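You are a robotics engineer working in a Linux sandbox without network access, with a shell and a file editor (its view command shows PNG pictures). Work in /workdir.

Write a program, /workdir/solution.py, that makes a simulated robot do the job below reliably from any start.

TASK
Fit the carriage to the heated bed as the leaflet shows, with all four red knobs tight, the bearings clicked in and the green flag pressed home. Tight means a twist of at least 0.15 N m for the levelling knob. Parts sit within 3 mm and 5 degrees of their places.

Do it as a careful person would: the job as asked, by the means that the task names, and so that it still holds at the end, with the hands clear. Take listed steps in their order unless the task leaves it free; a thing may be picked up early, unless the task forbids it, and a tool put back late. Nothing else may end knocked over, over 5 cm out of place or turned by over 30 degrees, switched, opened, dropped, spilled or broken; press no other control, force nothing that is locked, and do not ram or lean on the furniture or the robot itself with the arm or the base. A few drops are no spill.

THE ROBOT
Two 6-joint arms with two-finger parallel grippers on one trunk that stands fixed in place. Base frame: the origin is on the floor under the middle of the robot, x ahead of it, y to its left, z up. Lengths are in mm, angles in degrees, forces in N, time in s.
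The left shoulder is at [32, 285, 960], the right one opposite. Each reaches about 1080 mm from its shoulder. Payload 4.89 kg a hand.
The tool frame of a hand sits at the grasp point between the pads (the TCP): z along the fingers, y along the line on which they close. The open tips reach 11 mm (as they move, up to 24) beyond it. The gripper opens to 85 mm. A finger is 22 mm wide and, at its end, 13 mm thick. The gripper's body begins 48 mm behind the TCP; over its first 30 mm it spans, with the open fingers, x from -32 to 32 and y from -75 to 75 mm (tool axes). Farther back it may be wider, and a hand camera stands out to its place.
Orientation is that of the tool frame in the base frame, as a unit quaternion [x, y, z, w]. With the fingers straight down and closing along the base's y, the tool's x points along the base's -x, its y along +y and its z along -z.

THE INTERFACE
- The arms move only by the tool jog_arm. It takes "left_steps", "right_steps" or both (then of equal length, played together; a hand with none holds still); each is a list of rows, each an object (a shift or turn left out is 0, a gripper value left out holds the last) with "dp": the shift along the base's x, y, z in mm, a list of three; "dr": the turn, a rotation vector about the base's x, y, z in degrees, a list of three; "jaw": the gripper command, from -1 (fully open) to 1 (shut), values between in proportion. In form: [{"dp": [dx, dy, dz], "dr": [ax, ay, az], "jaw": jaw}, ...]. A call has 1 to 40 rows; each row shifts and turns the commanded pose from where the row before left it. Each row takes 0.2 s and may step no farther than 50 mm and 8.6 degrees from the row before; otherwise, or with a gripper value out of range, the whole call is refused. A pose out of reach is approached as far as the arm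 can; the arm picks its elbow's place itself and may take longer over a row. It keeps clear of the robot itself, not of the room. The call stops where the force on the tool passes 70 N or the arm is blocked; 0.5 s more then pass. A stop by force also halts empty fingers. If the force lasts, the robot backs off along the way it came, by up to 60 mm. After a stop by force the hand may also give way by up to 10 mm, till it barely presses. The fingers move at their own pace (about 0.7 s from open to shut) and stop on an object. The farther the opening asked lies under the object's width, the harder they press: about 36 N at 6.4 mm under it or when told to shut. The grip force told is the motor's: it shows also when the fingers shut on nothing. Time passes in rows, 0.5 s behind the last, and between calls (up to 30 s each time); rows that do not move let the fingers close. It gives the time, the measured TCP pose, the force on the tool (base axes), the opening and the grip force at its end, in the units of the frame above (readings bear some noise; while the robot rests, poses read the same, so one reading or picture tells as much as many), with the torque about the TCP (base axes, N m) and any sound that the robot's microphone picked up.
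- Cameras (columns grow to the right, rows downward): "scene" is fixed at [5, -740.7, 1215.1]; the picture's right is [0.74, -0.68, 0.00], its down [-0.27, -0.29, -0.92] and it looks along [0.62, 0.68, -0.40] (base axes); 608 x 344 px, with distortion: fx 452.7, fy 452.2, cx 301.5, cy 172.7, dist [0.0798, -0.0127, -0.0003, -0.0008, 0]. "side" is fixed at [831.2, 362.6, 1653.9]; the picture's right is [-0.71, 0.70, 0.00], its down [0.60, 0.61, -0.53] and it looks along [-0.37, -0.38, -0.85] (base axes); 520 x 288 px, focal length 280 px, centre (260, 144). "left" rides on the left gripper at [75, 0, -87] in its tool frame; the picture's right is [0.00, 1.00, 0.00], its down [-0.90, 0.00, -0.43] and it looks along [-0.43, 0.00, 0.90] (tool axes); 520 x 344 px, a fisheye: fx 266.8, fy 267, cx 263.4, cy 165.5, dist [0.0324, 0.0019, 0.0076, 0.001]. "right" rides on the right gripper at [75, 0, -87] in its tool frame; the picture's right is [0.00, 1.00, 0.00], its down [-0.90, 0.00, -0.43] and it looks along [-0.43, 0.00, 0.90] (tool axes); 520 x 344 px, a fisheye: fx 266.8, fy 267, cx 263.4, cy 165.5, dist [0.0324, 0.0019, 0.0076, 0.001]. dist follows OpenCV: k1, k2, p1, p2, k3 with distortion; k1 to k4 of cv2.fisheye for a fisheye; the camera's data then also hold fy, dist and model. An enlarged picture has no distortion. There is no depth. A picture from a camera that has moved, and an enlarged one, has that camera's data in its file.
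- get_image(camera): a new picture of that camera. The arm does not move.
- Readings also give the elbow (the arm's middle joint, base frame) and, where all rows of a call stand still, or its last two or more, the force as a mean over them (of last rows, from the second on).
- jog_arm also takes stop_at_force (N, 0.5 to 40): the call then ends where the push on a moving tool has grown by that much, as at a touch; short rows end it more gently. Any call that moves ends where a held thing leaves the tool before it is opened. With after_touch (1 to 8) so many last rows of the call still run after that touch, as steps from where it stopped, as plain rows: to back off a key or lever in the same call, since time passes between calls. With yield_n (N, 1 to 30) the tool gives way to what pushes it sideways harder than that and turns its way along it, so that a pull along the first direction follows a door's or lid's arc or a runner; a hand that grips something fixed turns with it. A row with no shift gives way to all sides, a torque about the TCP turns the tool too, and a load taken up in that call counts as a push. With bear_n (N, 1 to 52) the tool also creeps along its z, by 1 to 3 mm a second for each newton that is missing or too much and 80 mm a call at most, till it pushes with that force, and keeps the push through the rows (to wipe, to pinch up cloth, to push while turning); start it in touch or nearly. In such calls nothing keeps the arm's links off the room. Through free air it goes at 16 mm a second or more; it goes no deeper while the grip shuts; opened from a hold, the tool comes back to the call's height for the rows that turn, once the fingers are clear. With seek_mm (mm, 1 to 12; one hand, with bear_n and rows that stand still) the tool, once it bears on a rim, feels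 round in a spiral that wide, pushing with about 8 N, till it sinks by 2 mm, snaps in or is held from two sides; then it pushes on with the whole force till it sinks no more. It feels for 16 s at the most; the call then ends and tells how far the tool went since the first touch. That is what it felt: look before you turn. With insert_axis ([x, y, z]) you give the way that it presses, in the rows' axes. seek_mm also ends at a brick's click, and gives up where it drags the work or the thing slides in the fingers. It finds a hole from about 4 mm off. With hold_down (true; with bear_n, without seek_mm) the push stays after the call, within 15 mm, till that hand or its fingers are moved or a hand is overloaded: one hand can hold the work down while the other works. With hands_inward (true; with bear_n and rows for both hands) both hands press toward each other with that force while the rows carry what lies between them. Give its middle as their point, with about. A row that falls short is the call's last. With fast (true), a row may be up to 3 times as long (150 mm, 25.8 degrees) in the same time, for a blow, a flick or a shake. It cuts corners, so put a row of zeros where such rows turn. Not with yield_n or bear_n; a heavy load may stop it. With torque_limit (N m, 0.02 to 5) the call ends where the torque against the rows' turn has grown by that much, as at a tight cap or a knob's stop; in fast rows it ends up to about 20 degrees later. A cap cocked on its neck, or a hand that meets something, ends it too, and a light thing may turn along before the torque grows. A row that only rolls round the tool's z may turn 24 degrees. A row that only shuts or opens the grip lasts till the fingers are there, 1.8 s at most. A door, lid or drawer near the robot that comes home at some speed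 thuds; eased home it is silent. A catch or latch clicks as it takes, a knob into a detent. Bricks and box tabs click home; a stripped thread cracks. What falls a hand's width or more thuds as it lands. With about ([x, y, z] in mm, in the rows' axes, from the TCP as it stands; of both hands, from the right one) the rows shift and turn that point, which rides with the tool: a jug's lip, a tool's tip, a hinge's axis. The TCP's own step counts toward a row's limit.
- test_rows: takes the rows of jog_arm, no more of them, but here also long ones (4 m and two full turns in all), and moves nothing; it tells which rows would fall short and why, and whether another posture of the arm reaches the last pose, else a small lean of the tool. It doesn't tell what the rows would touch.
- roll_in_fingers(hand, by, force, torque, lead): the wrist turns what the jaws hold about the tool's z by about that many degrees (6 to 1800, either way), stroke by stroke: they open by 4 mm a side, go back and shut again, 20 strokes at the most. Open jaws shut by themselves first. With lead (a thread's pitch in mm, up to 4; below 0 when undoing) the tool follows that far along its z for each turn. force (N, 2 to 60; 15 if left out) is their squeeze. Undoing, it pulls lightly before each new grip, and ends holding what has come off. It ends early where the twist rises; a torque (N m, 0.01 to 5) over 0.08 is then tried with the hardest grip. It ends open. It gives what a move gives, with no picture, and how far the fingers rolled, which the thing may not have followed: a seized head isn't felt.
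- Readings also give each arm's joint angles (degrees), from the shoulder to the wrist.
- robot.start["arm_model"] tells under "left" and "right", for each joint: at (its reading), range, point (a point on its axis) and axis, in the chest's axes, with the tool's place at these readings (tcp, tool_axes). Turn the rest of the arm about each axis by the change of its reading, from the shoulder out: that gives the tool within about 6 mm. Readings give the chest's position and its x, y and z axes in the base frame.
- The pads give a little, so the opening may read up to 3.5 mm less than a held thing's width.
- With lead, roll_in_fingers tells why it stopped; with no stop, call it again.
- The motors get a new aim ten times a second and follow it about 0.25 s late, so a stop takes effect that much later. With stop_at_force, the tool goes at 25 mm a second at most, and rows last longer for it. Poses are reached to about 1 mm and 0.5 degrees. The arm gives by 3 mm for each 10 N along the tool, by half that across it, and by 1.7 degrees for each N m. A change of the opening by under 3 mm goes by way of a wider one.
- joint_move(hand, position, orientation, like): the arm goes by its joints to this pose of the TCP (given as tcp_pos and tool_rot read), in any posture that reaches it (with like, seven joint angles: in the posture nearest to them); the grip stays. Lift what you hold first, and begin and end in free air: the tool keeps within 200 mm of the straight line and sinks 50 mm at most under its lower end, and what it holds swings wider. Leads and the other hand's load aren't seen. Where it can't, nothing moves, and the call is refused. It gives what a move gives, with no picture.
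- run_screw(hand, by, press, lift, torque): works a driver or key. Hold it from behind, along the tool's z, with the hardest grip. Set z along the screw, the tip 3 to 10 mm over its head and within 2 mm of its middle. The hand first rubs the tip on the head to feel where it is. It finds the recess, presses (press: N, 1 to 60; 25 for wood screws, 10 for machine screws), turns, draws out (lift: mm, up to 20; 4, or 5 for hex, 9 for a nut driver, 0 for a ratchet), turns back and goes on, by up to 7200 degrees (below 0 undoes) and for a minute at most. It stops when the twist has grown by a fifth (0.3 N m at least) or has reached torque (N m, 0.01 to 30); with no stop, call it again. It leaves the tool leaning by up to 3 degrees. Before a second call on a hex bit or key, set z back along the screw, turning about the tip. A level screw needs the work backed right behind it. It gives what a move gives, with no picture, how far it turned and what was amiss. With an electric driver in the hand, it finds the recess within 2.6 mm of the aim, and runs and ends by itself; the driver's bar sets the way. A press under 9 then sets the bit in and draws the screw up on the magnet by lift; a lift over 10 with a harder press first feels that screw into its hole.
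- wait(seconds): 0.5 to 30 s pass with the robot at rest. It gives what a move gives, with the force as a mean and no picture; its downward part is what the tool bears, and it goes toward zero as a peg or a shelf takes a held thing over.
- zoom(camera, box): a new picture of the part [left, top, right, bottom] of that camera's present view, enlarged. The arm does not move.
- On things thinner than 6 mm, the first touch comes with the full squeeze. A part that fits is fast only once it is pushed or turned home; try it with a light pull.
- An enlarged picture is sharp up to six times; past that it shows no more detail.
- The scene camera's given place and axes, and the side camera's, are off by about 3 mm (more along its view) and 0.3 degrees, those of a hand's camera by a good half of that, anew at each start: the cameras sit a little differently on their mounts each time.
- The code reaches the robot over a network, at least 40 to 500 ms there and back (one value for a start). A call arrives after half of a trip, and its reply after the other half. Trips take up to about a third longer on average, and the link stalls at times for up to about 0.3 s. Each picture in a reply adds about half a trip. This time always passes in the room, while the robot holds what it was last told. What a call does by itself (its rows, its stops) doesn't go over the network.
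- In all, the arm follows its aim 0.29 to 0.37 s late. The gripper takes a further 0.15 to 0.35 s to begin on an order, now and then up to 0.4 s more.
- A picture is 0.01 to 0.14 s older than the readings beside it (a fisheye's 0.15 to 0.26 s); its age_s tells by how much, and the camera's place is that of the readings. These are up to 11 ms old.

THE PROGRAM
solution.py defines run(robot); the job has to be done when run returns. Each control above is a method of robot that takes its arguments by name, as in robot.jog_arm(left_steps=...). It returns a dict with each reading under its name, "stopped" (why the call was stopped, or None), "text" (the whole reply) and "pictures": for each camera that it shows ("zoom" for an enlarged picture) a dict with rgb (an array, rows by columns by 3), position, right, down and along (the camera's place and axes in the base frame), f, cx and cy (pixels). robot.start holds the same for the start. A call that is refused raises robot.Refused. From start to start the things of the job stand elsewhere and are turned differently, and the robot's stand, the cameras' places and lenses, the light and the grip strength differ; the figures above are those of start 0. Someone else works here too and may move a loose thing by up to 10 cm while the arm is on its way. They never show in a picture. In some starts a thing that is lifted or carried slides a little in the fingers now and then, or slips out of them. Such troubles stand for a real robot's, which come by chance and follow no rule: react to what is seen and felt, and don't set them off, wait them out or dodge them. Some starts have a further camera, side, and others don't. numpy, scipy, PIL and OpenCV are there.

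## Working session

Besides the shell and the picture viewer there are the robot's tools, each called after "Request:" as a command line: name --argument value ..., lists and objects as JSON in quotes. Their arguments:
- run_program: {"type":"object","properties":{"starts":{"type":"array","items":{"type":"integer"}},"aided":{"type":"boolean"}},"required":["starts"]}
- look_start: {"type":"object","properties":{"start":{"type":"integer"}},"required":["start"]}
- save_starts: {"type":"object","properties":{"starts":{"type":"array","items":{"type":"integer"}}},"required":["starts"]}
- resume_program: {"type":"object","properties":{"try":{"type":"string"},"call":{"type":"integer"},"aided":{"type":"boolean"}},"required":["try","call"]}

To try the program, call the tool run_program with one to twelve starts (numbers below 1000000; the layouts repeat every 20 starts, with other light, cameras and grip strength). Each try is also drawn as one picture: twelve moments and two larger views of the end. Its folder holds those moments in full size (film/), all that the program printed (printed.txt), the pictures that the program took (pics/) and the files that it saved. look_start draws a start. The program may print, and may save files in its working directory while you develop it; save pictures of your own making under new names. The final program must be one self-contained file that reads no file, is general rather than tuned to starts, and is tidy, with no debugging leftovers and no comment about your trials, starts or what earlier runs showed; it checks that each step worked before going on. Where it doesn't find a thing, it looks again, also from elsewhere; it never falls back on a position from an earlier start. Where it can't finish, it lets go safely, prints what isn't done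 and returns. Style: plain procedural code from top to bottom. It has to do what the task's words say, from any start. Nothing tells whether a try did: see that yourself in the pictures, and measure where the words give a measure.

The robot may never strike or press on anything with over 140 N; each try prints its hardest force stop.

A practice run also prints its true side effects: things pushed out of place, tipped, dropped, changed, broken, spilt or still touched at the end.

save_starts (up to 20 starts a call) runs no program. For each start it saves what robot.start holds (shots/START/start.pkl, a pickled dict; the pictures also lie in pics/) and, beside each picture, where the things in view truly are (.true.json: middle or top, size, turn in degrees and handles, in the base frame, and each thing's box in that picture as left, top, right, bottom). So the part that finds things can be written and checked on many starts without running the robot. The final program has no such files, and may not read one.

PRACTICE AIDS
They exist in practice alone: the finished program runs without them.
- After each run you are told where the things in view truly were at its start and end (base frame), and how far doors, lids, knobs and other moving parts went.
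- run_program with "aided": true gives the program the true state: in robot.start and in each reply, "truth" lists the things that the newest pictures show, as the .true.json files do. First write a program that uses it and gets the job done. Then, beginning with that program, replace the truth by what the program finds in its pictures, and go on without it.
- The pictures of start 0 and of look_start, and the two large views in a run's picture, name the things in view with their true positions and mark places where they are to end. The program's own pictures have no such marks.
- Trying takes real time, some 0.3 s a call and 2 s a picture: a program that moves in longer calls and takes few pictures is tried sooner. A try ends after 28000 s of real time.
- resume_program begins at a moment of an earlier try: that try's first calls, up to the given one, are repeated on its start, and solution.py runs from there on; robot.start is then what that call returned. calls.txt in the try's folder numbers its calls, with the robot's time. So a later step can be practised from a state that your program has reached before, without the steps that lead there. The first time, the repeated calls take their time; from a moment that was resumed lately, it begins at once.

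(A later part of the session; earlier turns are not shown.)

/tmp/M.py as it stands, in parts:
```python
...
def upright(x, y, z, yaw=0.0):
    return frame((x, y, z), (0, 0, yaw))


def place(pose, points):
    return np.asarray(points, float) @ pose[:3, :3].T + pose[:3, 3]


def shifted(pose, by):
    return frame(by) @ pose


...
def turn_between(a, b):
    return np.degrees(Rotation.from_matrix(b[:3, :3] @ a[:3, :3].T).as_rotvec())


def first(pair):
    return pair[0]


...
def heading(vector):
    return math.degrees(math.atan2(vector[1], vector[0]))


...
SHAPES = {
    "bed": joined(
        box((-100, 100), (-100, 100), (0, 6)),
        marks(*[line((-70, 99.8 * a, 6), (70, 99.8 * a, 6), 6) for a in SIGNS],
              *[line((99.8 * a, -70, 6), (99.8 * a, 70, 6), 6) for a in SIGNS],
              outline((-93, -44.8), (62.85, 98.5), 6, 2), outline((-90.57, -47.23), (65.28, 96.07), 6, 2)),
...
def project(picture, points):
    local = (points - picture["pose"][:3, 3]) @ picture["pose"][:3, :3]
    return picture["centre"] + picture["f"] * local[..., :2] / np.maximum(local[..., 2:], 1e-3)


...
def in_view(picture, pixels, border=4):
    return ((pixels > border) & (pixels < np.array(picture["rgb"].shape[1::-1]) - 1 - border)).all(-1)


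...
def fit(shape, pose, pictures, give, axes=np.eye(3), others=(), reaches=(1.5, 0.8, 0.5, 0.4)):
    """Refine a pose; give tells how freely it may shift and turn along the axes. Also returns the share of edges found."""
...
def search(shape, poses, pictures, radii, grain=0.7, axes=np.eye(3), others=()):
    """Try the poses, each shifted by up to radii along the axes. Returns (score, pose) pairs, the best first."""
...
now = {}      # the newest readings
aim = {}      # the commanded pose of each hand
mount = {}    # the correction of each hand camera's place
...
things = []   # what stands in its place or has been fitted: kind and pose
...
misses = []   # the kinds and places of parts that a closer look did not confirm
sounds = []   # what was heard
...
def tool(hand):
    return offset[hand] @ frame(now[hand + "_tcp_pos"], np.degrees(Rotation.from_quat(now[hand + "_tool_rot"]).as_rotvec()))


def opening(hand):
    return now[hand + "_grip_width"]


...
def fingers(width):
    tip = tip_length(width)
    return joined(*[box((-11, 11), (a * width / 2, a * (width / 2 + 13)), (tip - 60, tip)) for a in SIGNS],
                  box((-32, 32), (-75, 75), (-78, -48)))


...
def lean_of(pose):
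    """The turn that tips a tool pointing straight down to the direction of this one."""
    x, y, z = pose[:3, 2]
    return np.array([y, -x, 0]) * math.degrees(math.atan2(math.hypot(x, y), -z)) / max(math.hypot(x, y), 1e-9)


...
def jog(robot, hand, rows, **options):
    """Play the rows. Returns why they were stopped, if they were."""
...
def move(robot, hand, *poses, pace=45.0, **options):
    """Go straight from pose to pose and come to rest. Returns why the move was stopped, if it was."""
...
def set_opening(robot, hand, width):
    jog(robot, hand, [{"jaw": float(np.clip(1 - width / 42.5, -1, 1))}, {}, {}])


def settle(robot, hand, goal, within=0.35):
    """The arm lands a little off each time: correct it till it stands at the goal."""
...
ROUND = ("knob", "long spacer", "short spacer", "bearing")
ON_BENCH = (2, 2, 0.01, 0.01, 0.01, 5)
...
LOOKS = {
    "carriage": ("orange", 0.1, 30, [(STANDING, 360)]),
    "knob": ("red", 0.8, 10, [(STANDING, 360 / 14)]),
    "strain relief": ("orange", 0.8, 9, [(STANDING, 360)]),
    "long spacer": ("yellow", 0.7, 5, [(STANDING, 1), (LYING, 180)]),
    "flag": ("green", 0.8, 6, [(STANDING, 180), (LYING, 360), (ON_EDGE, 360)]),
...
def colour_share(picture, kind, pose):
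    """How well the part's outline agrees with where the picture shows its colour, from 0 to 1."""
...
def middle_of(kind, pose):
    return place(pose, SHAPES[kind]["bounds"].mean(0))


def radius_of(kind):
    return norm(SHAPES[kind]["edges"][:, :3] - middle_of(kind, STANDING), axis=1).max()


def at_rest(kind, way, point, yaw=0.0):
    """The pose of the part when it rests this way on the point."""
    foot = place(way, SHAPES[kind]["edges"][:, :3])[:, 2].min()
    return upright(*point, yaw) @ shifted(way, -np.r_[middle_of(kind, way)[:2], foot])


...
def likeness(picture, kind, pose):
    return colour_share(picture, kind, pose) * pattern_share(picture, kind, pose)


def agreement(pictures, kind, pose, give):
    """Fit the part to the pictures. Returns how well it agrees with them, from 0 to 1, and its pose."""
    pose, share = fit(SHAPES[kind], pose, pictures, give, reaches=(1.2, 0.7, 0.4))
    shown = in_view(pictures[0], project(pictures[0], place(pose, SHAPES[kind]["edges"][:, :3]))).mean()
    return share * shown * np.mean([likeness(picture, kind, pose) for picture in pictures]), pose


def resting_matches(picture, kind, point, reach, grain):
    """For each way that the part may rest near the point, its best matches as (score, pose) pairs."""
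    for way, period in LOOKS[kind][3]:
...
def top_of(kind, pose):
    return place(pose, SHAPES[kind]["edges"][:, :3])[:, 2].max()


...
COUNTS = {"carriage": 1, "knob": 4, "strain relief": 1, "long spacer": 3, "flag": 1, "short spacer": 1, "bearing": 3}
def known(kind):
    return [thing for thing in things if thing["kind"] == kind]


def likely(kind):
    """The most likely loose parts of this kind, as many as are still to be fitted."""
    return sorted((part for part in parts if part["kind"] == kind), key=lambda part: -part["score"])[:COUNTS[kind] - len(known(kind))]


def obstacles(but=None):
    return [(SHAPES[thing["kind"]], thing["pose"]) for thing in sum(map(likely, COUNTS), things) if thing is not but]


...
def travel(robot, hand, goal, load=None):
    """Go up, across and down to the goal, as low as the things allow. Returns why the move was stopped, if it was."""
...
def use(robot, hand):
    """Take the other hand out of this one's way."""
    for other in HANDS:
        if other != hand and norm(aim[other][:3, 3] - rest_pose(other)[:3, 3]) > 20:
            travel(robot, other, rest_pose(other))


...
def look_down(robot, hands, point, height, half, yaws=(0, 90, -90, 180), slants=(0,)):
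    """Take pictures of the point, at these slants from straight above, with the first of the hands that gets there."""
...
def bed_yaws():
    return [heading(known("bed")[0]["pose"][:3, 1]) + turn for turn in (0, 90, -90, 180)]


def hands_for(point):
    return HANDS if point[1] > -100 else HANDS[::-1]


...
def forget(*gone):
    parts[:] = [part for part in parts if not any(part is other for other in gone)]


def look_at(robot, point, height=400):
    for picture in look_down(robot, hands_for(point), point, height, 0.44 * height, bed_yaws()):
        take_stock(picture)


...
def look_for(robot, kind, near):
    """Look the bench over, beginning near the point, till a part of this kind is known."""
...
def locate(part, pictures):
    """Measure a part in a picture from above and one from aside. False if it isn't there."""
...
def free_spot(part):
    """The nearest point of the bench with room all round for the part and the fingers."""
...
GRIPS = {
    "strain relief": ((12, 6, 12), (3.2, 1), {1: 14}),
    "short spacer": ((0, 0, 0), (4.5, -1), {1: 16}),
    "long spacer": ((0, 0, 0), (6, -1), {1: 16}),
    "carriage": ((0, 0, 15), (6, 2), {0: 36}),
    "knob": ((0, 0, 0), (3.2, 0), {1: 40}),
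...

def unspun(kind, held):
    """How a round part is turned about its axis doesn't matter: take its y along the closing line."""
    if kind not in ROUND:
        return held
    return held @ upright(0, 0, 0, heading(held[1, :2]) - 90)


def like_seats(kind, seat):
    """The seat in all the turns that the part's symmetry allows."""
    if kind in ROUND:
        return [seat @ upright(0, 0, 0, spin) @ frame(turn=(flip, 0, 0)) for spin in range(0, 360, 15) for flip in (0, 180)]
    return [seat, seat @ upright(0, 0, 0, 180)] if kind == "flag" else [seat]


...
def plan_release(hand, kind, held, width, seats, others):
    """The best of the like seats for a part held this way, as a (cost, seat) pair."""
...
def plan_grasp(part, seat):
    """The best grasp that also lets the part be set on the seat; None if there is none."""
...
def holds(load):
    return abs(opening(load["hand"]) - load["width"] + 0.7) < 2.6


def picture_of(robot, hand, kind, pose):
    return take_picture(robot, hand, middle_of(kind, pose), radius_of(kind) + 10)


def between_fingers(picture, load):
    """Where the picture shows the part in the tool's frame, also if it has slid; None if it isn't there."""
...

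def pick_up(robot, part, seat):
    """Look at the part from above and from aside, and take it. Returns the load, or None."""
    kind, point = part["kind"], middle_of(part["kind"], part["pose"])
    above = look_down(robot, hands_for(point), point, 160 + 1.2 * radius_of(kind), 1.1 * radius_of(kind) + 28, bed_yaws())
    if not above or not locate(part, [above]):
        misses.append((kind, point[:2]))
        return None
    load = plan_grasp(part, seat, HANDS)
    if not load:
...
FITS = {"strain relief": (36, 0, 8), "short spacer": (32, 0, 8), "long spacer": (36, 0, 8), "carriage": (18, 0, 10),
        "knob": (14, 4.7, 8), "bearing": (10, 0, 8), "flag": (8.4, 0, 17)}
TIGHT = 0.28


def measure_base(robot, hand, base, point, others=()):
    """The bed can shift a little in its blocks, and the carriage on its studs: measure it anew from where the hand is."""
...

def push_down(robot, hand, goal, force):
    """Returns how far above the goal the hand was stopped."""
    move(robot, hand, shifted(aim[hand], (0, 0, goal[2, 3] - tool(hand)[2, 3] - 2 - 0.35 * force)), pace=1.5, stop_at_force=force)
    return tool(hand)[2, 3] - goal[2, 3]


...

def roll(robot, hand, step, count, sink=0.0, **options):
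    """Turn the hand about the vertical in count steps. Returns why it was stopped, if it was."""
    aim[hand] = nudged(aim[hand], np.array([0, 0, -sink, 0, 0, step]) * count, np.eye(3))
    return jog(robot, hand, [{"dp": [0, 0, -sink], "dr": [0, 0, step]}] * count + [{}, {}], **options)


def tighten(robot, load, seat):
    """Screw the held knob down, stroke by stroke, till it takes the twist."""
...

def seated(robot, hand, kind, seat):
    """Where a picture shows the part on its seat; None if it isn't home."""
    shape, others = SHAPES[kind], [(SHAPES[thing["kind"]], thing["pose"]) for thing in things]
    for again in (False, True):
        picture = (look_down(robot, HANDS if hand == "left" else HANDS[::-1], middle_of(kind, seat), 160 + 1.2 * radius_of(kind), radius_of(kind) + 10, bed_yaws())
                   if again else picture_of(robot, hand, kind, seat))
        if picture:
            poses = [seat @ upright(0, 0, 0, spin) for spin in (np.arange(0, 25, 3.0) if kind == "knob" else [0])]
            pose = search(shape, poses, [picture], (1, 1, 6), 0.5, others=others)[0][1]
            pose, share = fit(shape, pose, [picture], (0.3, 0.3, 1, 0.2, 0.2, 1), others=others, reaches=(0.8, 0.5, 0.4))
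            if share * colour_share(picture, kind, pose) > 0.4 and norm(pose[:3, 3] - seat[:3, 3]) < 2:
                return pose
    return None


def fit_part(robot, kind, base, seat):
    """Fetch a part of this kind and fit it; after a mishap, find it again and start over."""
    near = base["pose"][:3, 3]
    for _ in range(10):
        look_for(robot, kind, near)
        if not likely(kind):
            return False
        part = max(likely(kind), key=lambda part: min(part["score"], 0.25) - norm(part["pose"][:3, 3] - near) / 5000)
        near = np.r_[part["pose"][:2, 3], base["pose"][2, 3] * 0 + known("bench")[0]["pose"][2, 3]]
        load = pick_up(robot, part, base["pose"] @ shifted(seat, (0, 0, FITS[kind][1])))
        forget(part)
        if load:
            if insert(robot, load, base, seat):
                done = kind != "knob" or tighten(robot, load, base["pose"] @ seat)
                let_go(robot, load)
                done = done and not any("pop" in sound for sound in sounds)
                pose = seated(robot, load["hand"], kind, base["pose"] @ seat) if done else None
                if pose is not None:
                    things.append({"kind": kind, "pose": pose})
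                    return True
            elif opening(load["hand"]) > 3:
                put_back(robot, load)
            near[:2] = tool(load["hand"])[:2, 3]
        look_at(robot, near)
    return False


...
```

View /tmp/m.png

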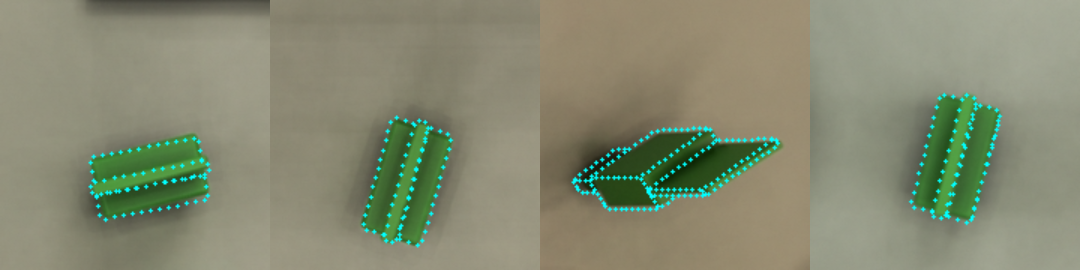

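```bash
cd /workdir; cat > dev/ed.py <<'E'
def sub(f,a,b):
    f=fn(f); s=open(f).read(); assert s.count(a)==1,(f,a,s.count(a)); open(f,'w').write(s.replace(a,b))
def cut(f,a,b,new):
    f=fn(f); s=open(f).read(); i=s.index(a); j=s.index(b,i+1) if b else len(s); open(f,'w').write(s[:i]+new+s[j:])
def fn(f):
    import glob; return glob.glob(f'/workdir/dev/p{f}_*.py')[0]
def put(name,new):
    "replace the top-level function called name"
    import glob,re
    for f in glob.glob('/workdir/dev/p[1-9]_*.py'):
        s=open(f).read(); m=re.search(r'^def '+name+r'\(.*?(?=\n\n\n|\Z)',s,re.S|re.M)
        if m: open(f,'w').write(s[:m.start()]+new.strip('\n')+(s[m.end():] or '\n')); return
    raise KeyError(name)
E
PYTHONPATH=dev python3 - <<'E'
from ed import *
put('agreement','''
def agreement(pictures, kind, pose, give):
    """Fit the part to the pictures. Returns how well it agrees with them, from 0 to 1, and its pose."""
    pose, share = fit(SHAPES[kind], pose, pictures, give, reaches=(1.2, 0.7, 0.4))
    if len(pictures) > 1:
        share = np.mean([fit(SHAPES[kind], pose, [picture], (0.3, 0.3, 0.01, 0.01, 0.01, 0.01), reaches=(0.6, 0.4))[1] for picture in pictures])
    shown = in_view(pictures[0], project(pictures[0], place(pose, SHAPES[kind]["edges"][:, :3]))).mean()
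    return share * shown * np.mean([likeness(picture, kind, pose) for picture in pictures]), pose
''')
put('unspun','''
def unspun(kind, held):
    """How a round part is turned about its own axis doesn't matter: turn it square to the fingers."""
    if kind not in ROUND:
        return held
    return held @ upright(0, 0, 0, heading(held[1 if abs(held[1, 2]) < 0.7 else 0, :2]) - 90)
''')
cut(6,'def pick_up',None,'''def pick_up(robot, part, load):
    """Go down round the part, looking at it on the way, and lift it. False if it isn't in the hand then."""
    kind, hand, pose = part["kind"], load["hand"], part["pose"]
    use(robot, hand)
    set_opening(robot, hand, load["open"])
    travel(robot, hand, shifted(load["pose"], (0, 0, 48)))
    forget(part)
    for height, pace in ((8, 5), (0, 2.5)):
        picture = picture_of(robot, hand, kind, pose)
        pose = search(SHAPES[kind], [pose], [picture], (4, 4, 0), 0.6)[0][1]
        pose, share = fit(SHAPES[kind], pose, [picture], ON_BENCH, reaches=(0.8, 0.5, 0.4))
        if share * colour_share(picture, kind, pose) < 0.35:
            break
        goal = shifted(load["pose"], middle_of(kind, pose) - middle_of(kind, part["pose"]) + (0, 0, height))
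        off = goal[:3, 3] - tool(hand)[:3, 3]
        move(robot, hand, shifted(aim[hand], off * (1, 1, 0)), shifted(aim[hand], off), pace=pace, stop_at_force=5)
        if tool(hand)[2, 3] - goal[2, 3] > 2.2:
            break
    else:
        load.update(held=inv(tool(hand)) @ pose, home=tool(hand))
        load["held"][1, 3] -= place(load["held"], GRIPS[kind][0])[1]
        set_opening(robot, hand, 0)
        if holds(load):
            if not move(robot, hand, shifted(aim[hand], (0, 0, 12)), pace=3):
                move(robot, hand, shifted(aim[hand], (0, 0, 30)), pace=10)
            return holds(load)
        set_opening(robot, hand, load["open"])
    move(robot, hand, shifted(aim[hand], (0, 0, 48)), pace=10)
    return False


def push_down(robot, hand, goal, force):
    """Go down till the hand presses with this force. Returns how far above the goal it stands."""
    move(robot, hand, shifted(aim[hand], (0, 0, goal[2, 3] - tool(hand)[2, 3] - 2 - 0.35 * force)), pace=1.5, stop_at_force=force)
    return tool(hand)[2, 3] - goal[2, 3]


def let_go(robot, load):
    """Ease the push off first, so that the arm doesn't spring back while the fingers open."""
    hand = load["hand"]
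    jog(robot, hand, [{}, {}])
    for _ in range(5):
        push = now[hand + "_mean force"][2]
        if push < 2:
            break
        move(robot, hand, shifted(aim[hand], (0, 0, 0.25 * (push - 1))), pace=1.5)
    set_opening(robot, hand, load["width"] + 6)
    move(robot, hand, shifted(aim[hand], (0, 0, 20)), pace=5)
    move(robot, hand, shifted(aim[hand], (0, 0, 30)), pace=15)


def bench_seats(part):
    """Poses for the part on a free spot of the bench, the way up that it is fitted first."""
    spot, yaw = free_spot(part), heading(part["pose"][:3, 1]) - 60
    return [at_rest(part["kind"], way, spot, yaw) for way in (LOOKS[part["kind"]][3][0][0], part["way"])]


def set_down(robot, load, seats):
    """Set the load down on the first of the seats that the hand gets to, or else where it was taken."""
    kind, hand, goal = load["kind"], load["hand"], load["home"]
    for seat in seats[::-1]:
        seat = plan_release(hand, kind, load["held"], load["width"], like_seats(kind, seat), obstacles())[1]
        goal = goal if seat is None else seat @ inv(unspun(kind, load["held"]))
    if not travel(robot, hand, shifted(goal, (0, 0, 20)), load):
        push_down(robot, hand, goal, 4)
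    let_go(robot, load)
''')
put('push_down_dummy','') if 0 else None
cut(7,'def push_down','def roll(','''def line_up(robot, load, base, seat, rise):
    """Bring the load over its seat and measure both there. Returns the tool's goal; None if the load is lost or sits badly."""
    kind, hand = load["kind"], load["hand"]
    for _ in range(4):
        chosen = plan_release(hand, kind, load["held"], load["width"], like_seats(kind, base["pose"] @ seat), obstacles())[1]
        if chosen is None:
            return None
        over, chosen = shifted(chosen @ inv(unspun(kind, load["held"])), (0, 0, rise + 7)), inv(base["pose"]) @ chosen
        if travel(robot, hand, over, load):
            jog(robot, hand, [{}] * 4)
        held = between_fingers(picture_of(robot, hand, kind, tool(hand) @ load["held"]), load) if holds(load) else None
        if held is None:
            return None
        load["held"] = held
        measure_base(robot, hand, base, place(base["pose"], seat[:3, 3]), [(SHAPES[kind], tool(hand) @ held)])
        goal = base["pose"] @ chosen @ inv(unspun(kind, held))
        if norm(goal[:2, 3] - tool(hand)[:2, 3]) < 3.5 and norm(turn_between(goal, tool(hand))) < 4:
            return goal
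    return None


def insert(robot, load, base, seat):
    """Push the load onto its seat, feeling for the way in if it meets something. False if it won't go on or is lost."""
    hand, (meets, stays, force) = load["hand"], FITS[load["kind"]]
    for _ in range(4):
        goal = line_up(robot, load, base, shifted(seat, (0, 0, stays)), meets - stays)
        if goal is None:
            return False
        over = shifted(goal, (0, 0, meets - stays + 3))
        settle(robot, hand, over, 0.25)
        sounds.clear()
        gap = push_down(robot, hand, goal, force)
        if gap > HOME and holds(load):
            jog(robot, hand, [{}] * 3, bear_n=10, seek_mm=3, insert_axis=[0, 0, -1])
            aim[hand] = tool(hand)
            gap = push_down(robot, hand, goal, max(4, force - now[hand + "_contact_force"][2]))
        if gap <= HOME or not holds(load):
            return holds(load)
        move(robot, hand, shifted(aim[hand], (0, 0, over[2, 3] + 4 - aim[hand][2, 3])), pace=3)
    return False


''')
sub(7,'TIGHT = 0.28\n','HOME = 1.8\nTIGHT = 0.28\n')
put('seated','''
def seated(robot, hand, kind, seat):
    """Where a picture shows the part on its seat; None if it isn't home."""
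    shape, others = SHAPES[kind], [(SHAPES[thing["kind"]], thing["pose"]) for thing in things]
    poses = [seat @ upright(0, 0, 0, spin) for spin in (range(0, 25, 3) if kind == "knob" else [0])]
    for yaws in (None, bed_yaws(), bed_yaws()[1:]):
        size = radius_of(kind)
        pictures = (look_down(robot, [hand], middle_of(kind, seat), 160 + 1.2 * size, size + 10, yaws, [26]) if yaws
                    else [picture_of(robot, hand, kind, seat)])
        for picture in pictures:
            pose = search(shape, poses, [picture], (1, 1, 6), 0.5, others=others)[0][1]
            pose, share = fit(shape, pose, [picture], (0.3, 0.3, 1, 0.2, 0.2, 1), others=others, reaches=(0.8, 0.5, 0.4))
            if share * colour_share(picture, kind, pose) > 0.35 and norm(pose[:3, 3] - seat[:3, 3]) < 2.3:
                return pose
    return None
''')
put('fit_part','''
def try_part(robot, part, base, seat):
    """Measure the part, take it and fit it. Returns None if that worked, or else where to look for it now."""
    kind, point, size = part["kind"], middle_of(part["kind"], part["pose"]), radius_of(part["kind"])
    pictures = look_down(robot, hands_for(point), point, 160 + 1.2 * size, 1.1 * size + 28, bed_yaws(), (0, 26))
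    if not pictures or not locate(part, pictures):
        misses.append((kind, point[:2]))
        return point
    load = plan_grasp(part, base["pose"] @ shifted(seat, (0, 0, FITS[kind][1])))
    direct, stops = load is not None, bench_seats(part)
    for stop in stops:
        load = load or plan_grasp(part, stop)
    if not load:
        misses.append((kind, point[:2]))
        return point
    hand = load["hand"]
    if pick_up(robot, part, load):
        if direct and insert(robot, load, base, seat):
            fast = kind != "knob" or tighten(robot, load, base["pose"] @ seat)
            let_go(robot, load)
            pose = seated(robot, hand, kind, base["pose"] @ seat) if fast and not any("pop" in sound for sound in sounds) else None
            if pose is not None:
                things.append({"kind": kind, "pose": pose})
                return None
        elif opening(hand) > 3:
            set_down(robot, load, stops)
    return place(tool(hand), (0, 0, 20))


def fit_part(robot, kind, base, seat):
    """Fetch a part of this kind and fit it; after a mishap, find it again and start over."""
    near = base["pose"][:3, 3]
    for _ in range(10):
        look_for(robot, kind, near)
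        if not likely(kind):
            break
        part = max(likely(kind), key=lambda part: min(part["score"], 0.2) - norm(part["pose"][:3, 3] - near) / 5000)
        near = try_part(robot, part, base, seat)
        forget(part)
        if near is None:
            return True
        near = np.r_[near[:2], known("bench")[0]["pose"][2, 3]]
        look_at(robot, near)
    return False
''')
E
cat > dev/tail.py <<'E'


# ---- development log
import pickle, time, traceback
_LOGF=open('log.txt','w'); _REC=[]; _N=[0]
def _ps(T): return str(np.round(T[:3,3],1).tolist()).replace(' ','')+str(np.round(turn_between(np.eye(4),T),1).tolist()).replace(' ','')
def _r(v,n=1): return str(np.round(v,n).tolist()).replace(' ','')
def _log(*a): print(f"{now.get('t',0):.0f}",*a,file=_LOGF,flush=True)
def _wrap(name,after):
    f=globals()[name]
    def g(*a,**k):
        before=(a[2]['pose'].copy() if name=='measure_base' else None); t=time.process_time()
        r=f(*a,**k); after(r,a,k,before,time.process_time()-t); return r
    globals()[name]=g
_LAST={}
def _pic(r,a,k,b,t):
    r['n']=_N[0]; _N[0]+=1; _REC.append({'n':r['n'],'pose':r['pose'],'f':r['f'],'centre':r['centre'],'tool':r['hand'][1],'open':opening(a[1]),'fits':[],'t':now['t']})
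_wrap('take_picture',_pic)
def _fit(r,a,k,b,t):
    kind=[n for n,s in SHAPES.items() if s is a[0]][0]; _LAST['share']=r[1]; _LAST['pose']=r[0]; _LAST['n']=a[2][-1]['n']
    for p in a[2]: _REC[p['n']]['fits']=_REC[p['n']]['fits'][-7:]+[(kind,r[0],r[1])]
    caller=traceback.extract_stack(limit=3)[0].name
    if caller in('pick_up','seated'): _log('   ',caller,f"#{_LAST['n']} share {r[1]:.2f} col {colour_share(a[2][0],kind,r[0]):.2f}")
    if caller=='between_fingers': _LAST['steady']=r
_wrap('fit',_fit)
def _jog(r,a,k,b,t):
    h=a[1]; heard=[l for l in now['text'].splitlines() if l.startswith('heard') or 'first touch' in l]
    if heard or (r and not any(w in str(r) for w in('as much as was asked','torque grew'))): _log('    JOG',h,str(r)[:110],heard,_r(tool(h)[:3,3]),'open',opening(h),'F',now[h+'_contact_force'])
_wrap('jog',_jog)
_wrap('locate',lambda r,a,k,b,t:_log('  locate',a[0]['kind'],f"#{a[1][0]['n']} sc {a[0]['score']:.2f}",r,_ps(a[0]['pose']),f"top {top_of(a[0]['kind'],a[0]['pose']):.1f} cpu {t:.0f}"))
_wrap('plan_grasp',lambda r,a,k,b,t:_log('  plan',r and f"{r['hand']} cost {r['cost']:.1f} w {r['width']} open {r['open']} lean {norm(lean_of(r['pose'])):.0f}",f'cpu {t:.0f}'))
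_wrap('pick_up',lambda r,a,k,b,t:_log('  pick',r,'open',opening(a[2]['hand'])))
def _bf(r,a,k,b,t):
    _log('  inhand',f"#{a[0]['n']} steady {_LAST['steady'][1]:.2f}",None if r is None else 'd '+_r(r[:3,3]-a[1]['held'][:3,3])+_r(turn_between(a[1]['held'],r))+(' SLID' if not np.allclose(a[0]['hand'][1]@r,_LAST['steady'][0]) else ''))
    if r is not None: _REC[a[0]['n']]['fits'].append((a[1]['kind'],a[0]['hand'][1]@r,1))
_wrap('between_fingers',_bf)
_wrap('measure_base',lambda r,a,k,b,t:_log('  base',f"#{_LAST['n']} {_LAST['share']:.2f}",_ps(inv(b)@a[2]['pose'])))
_wrap('push_down',lambda r,a,k,b,t:_log('  push gap',round(r,1),'xy',_r(tool(a[1])[:2,3]-a[2][:2,3]),'F',now.get(a[1]+'_mean force'),[s for s in sounds]))
_wrap('tighten',lambda r,a,k,b,t:_log('  tighten',r,now[a[1]['hand']+'_moment']))
_wrap('roll',lambda r,a,k,b,t:(a[2]==-24 or a[2]==-3) and _log('    roll',a[2],bool(r),'M',now[a[1]+'_moment'][2],'F',now.get(a[1]+'_mean force'),'open',opening(a[1])))
_wrap('seated',lambda r,a,k,b,t:_log('  seated',a[2],None if r is None else _r(r[:3,3]-a[3][:3,3])))
_wrap('set_down',lambda r,a,k,b,t:_log('  SET DOWN'))
_wrap('take_stock',lambda r,a,k,b,t:_log('  stock',f"#{a[0]['n']} cpu {t:.0f}",[(p['kind'][:2],round(p['score'],2)) for kk in COUNTS for p in likely(kk)] if now['t']>125 else ''))
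_wrap('try_part',lambda r,a,k,b,t:_log('TRY',a[1]['kind'],'ok' if r is None else 'FAILED'))
_wrap('calibrate',lambda r,a,k,b,t:_log('calibrate',a[1],r is not None and _ps(r),_ps(mount[a[1]])))
_run=run
def run(robot):
    try: _run(robot)
    finally:
        _log('END cpu',round(time.process_time())); pickle.dump({'rec':_REC,'things':things},open('rec.pkl','wb'))
E
cat > dev/mk.sh <<'E'
cd /workdir; cat dev/p[1-9]_*.py > /tmp/M.py
if [ "$1" = dev ]; then cat /tmp/M.py dev/tail.py > solution.py; fi
if [ "$1" = final ]; then cp /tmp/M.py solution.py; fi
E
sh dev/mk.sh dev; cd /tmp && python3 -c "import M" && python3 -m pyflakes M.py 2>&1 | head; cd /workdir
```

```text
python3.13: No module named pyflakes
```

Request:
run_program --starts '[40,41,47]'

```text
start 40: the program ran to its end; ended at 1391 s after 583 calls; force stops 0; side effects: none; picture: runs/016_start40/film.png
truly, at the start (base frame, mm): strain relief middle [566.0, 245.0, 748.0], turned -90.0 degrees; short spacer middle [669.0, -127.0, 747.0], turned -117.0 degrees; long spacer middle [332.0, -199.0, 749.0], turned 62.0 degrees; long spacer middle [422.0, -113.0, 749.0], turned 120.0 degrees; long spacer middle [476.0, -297.0, 749.0], turned 11.0 degrees; bed carriage middle [435.0, 269.0, 751.0], turned 175.0 degrees; linear bearing middle [688.0, 281.0, 747.0], turned -78.0 degrees; linear bearing middle [613.0, -110.0, 747.0], turned 106.0 degrees; linear bearing middle [671.0, -15.0, 747.0], turned -84.0 degrees; levelling knob middle [383.0, -188.0, 745.0], turned 18.0 degrees; levelling knob middle [402.0, -267.0, 745.0], turned 31.0 degrees; levelling knob middle [491.0, -191.0, 745.0], turned 167.0 degrees; levelling knob middle [598.0, -298.0, 745.0], turned -42.0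 degrees; end stop flag middle [624.0, 83.0, 766.0], turned -165.0 degrees; bearing rest middle [620.0, 125.0, 749.0], turned -90.0 degrees; thumb nut middle [600.0, 510.0, 746.0], turned 90.0 degrees
truly, at the end (base frame, mm): strain relief middle [524.0, 89.0, 754.0], turned -90.0 degrees; short spacer middle [523.0, 99.0, 757.0], turned 147.0 degrees; long spacer middle [367.0, -58.0, 755.0], turned 87.0 degrees; long spacer middle [523.0, -58.0, 755.0], turned 139.0 degrees; long spacer middle [367.0, 98.0, 755.0], turned 47.0 degrees; bed carriage middle [445.0, 20.0, 775.0], turned -90.0 degrees; linear bearing middle [688.0, 281.0, 747.0], turned -78.0 degrees; linear bearing middle [613.0, -110.0, 747.0], turned 106.0 degrees; linear bearing middle [671.0, -15.0, 747.0], turned -84.0 degrees; levelling knob middle [367.0, -58.0, 773.0], turned -110.0 degrees; levelling knob middle [402.0, -267.0, 745.0], turned 31.0 degrees; levelling knob middle [523.0, 98.0, 773.0], turned -99.0 degrees; levelling knob middle [598.0, -298.0, 745.0], turned -42.0 degrees; end stop flag middle [624.0, 83.0, 766.0], turned -165.0 degrees; double gear middle [375.0, 530.0, 749.0], turned -59.0 degrees; gear train base middle [410.0, 730.0, 779.0], turned -90.0 degrees
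Not done: the knob could not be fitted. Still to be fitted: knob, knob, knob, bearing, bearing, bearing, flag.

start 41: the program ran to its end; ended at 1479 s after 773 calls; force stops 1, the hardest at 70 N; side effects: none; picture: runs/016_start41/film.png
truly, at the start (base frame, mm): strain relief middle [559.0, -298.0, 748.0], turned -60.0 degrees; short spacer middle [334.0, -208.0, 747.0], turned 41.0 degrees; long spacer middle [723.0, -333.0, 749.0], turned 64.0 degrees; long spacer middle [363.0, -246.0, 749.0], turned 92.0 degrees; long spacer middle [681.0, 22.0, 749.0], turned -178.0 degrees; bed carriage middle [436.0, 226.0, 751.0], turned -89.0 degrees; linear bearing middle [763.0, 179.0, 747.0], turned 52.0 degrees; linear bearing middle [670.0, 242.0, 747.0], turned -83.0 degrees; linear bearing middle [566.0, 147.0, 747.0], turned -10.0 degrees; levelling knob middle [487.0, -231.0, 745.0], turned 77.0 degrees; levelling knob middle [630.0, -253.0, 745.0], turned 67.0 degrees; levelling knob middle [351.0, -308.0, 745.0], turned 2.0 degrees; levelling knob middle [391.0, -182.0, 745.0], turned 155.0 degrees; end stop flag middle [588.0, -131.0, 758.0], turned -166.0 degrees; bearing rest middle [620.0, 75.0, 749.0], turned -90.0 degrees; heated bed middle [445.0, -30.0, 761.0], turned -90.0 degrees
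truly, at the end (base frame, mm): strain relief middle [528.0, -46.0, 760.0], turned -89.0 degrees; short spacer middle [527.0, -36.0, 763.0], turned -48.0 degrees; long spacer middle [371.0, -38.0, 761.0], turned 65.0 degrees; long spacer middle [528.0, -192.0, 761.0], turned 66.0 degrees; long spacer middle [372.0, -193.0, 761.0], turned 121.0 degrees; bed carriage middle [450.0, -116.0, 781.0], turned -90.0 degrees; linear bearing middle [763.0, 179.0, 747.0], turned 52.0 degrees; linear bearing middle [670.0, 242.0, 747.0], turned -83.0 degrees; linear bearing middle [566.0, 147.0, 747.0], turned -10.0 degrees; levelling knob middle [372.0, -194.0, 779.0], turned 77.0 degrees; levelling knob middle [630.0, -253.0, 745.0], turned 67.0 degrees; levelling knob middle [383.0, -192.0, 792.0], turned 98.0 degrees; levelling knob middle [527.0, -37.0, 779.0], turned -58.0 degrees; end stop flag middle [588.0, -131.0, 758.0], turned -166.0 degrees; gear train base middle [410.0, 680.0, 779.0], turned -90.0 degrees; double gear middle [375.0, 480.0, 749.0], turned -59.0 degrees
Not done: the knob could not be fitted. Still to be fitted: knob, knob, knob, bearing, bearing, bearing, flag.

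start 47: the program ran to its end; ended at 2221 s after 1017 calls; force stops 0; side effects: none; picture: runs/016_start47/film.png
truly, at the start (base frame, mm): strain relief middle [672.0, -218.0, 748.0], turned 7.0 degrees; short spacer middle [478.0, -228.0, 747.0], turned -123.0 degrees; long spacer middle [488.0, -66.0, 749.0], turned -11.0 degrees; long spacer middle [517.0, -132.0, 749.0], turned 93.0 degrees; long spacer middle [582.0, -50.0, 749.0], turned 69.0 degrees; bed carriage middle [424.0, 328.0, 751.0], turned 45.0 degrees; linear bearing middle [666.0, 260.0, 747.0], turned 125.0 degrees; linear bearing middle [584.0, 270.0, 747.0], turned 107.0 degrees; linear bearing middle [579.0, 159.0, 750.0], turned 140.0 degrees; levelling knob middle [458.0, -132.0, 745.0], turned -45.0 degrees; levelling knob middle [355.0, -192.0, 745.0], turned 139.0 degrees; levelling knob middle [672.0, -162.0, 745.0], turned -108.0 degrees; levelling knob middle [655.0, -12.0, 745.0], turned -91.0 degrees; end stop flag middle [632.0, 163.0, 764.0], turned -172.0 degrees; bearing rest middle [620.0, 175.0, 749.0], turned -90.0 degrees; bed leaflet middle [834.0, 118.0, 873.0], turned -85.0 degrees
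truly, at the end (base frame, mm): strain relief middle [524.0, 139.0, 754.0], turned -89.0 degrees; short spacer middle [523.0, 148.0, 757.0], turned -34.0 degrees; long spacer middle [523.0, -8.0, 755.0], turned -112.0 degrees; long spacer middle [368.0, 148.0, 755.0], turned 60.0 degrees; long spacer middle [367.0, -8.0, 755.0], turned 56.0 degrees; bed carriage middle [446.0, 70.0, 775.0], turned -90.0 degrees; linear bearing middle [497.0, 230.0, 747.0], turned 164.0 degrees; linear bearing middle [480.0, 102.0, 777.0], turned 90.0 degrees; linear bearing middle [479.0, 38.0, 778.0], turned 91.0 degrees; levelling knob middle [524.0, 148.0, 773.0], turned -56.0 degrees; levelling knob middle [523.0, -8.0, 773.0], turned 114.0 degrees; levelling knob middle [368.0, 148.0, 773.0], turned -110.0 degrees; levelling knob middle [367.0, -8.0, 773.0], turned -146.0 degrees; end stop flag middle [655.0, 166.0, 746.0], turned 12.0 degrees; double gear middle [375.0, 580.0, 749.0], turned -59.0 degrees; gear spacer middle [355.0, 505.0, 753.0], turned 90.0 degrees
Not done: the bearing could not be fitted. Still to be fitted: bearing, bearing, flag.
```

```bash
cd /workdir; ls; ls dev; wc -l dev/p*.py; ls runs | tail -20
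```

```text
dev
pics
runs
shots
solution.py
start0
__pycache__
c0.npy
c1.npy
dbg.py
ed.py
lay.py
lib0.py
m_survey.py
mdl.py
meas.py
mk.sh
mont.py
p1_geom.py
p2_fit.py
p3_robot.py
p4_find.py
p5_move.py
p6_grasp.py
p7_fit.py
st1.pkl
t1.pkl
t2.pkl
tail.py
x1.py
x1h.py
x2.py
x3.py
  184 dev/p1_geom.py
  162 dev/p2_fit.py
  192 dev/p3_robot.py
  128 dev/p4_find.py
  250 dev/p5_move.py
  187 dev/p6_grasp.py
  202 dev/p7_fit.py
 1305 total
014_start23
014_start24
014_start25
014_start26
014_start27
014_start28
014_start29
014_start30
014_start31
014_start32
014_start33
015_start34
015_start35
015_start36
015_start37
015_start38
015_start39
016_start40
016_start41
016_start47
```

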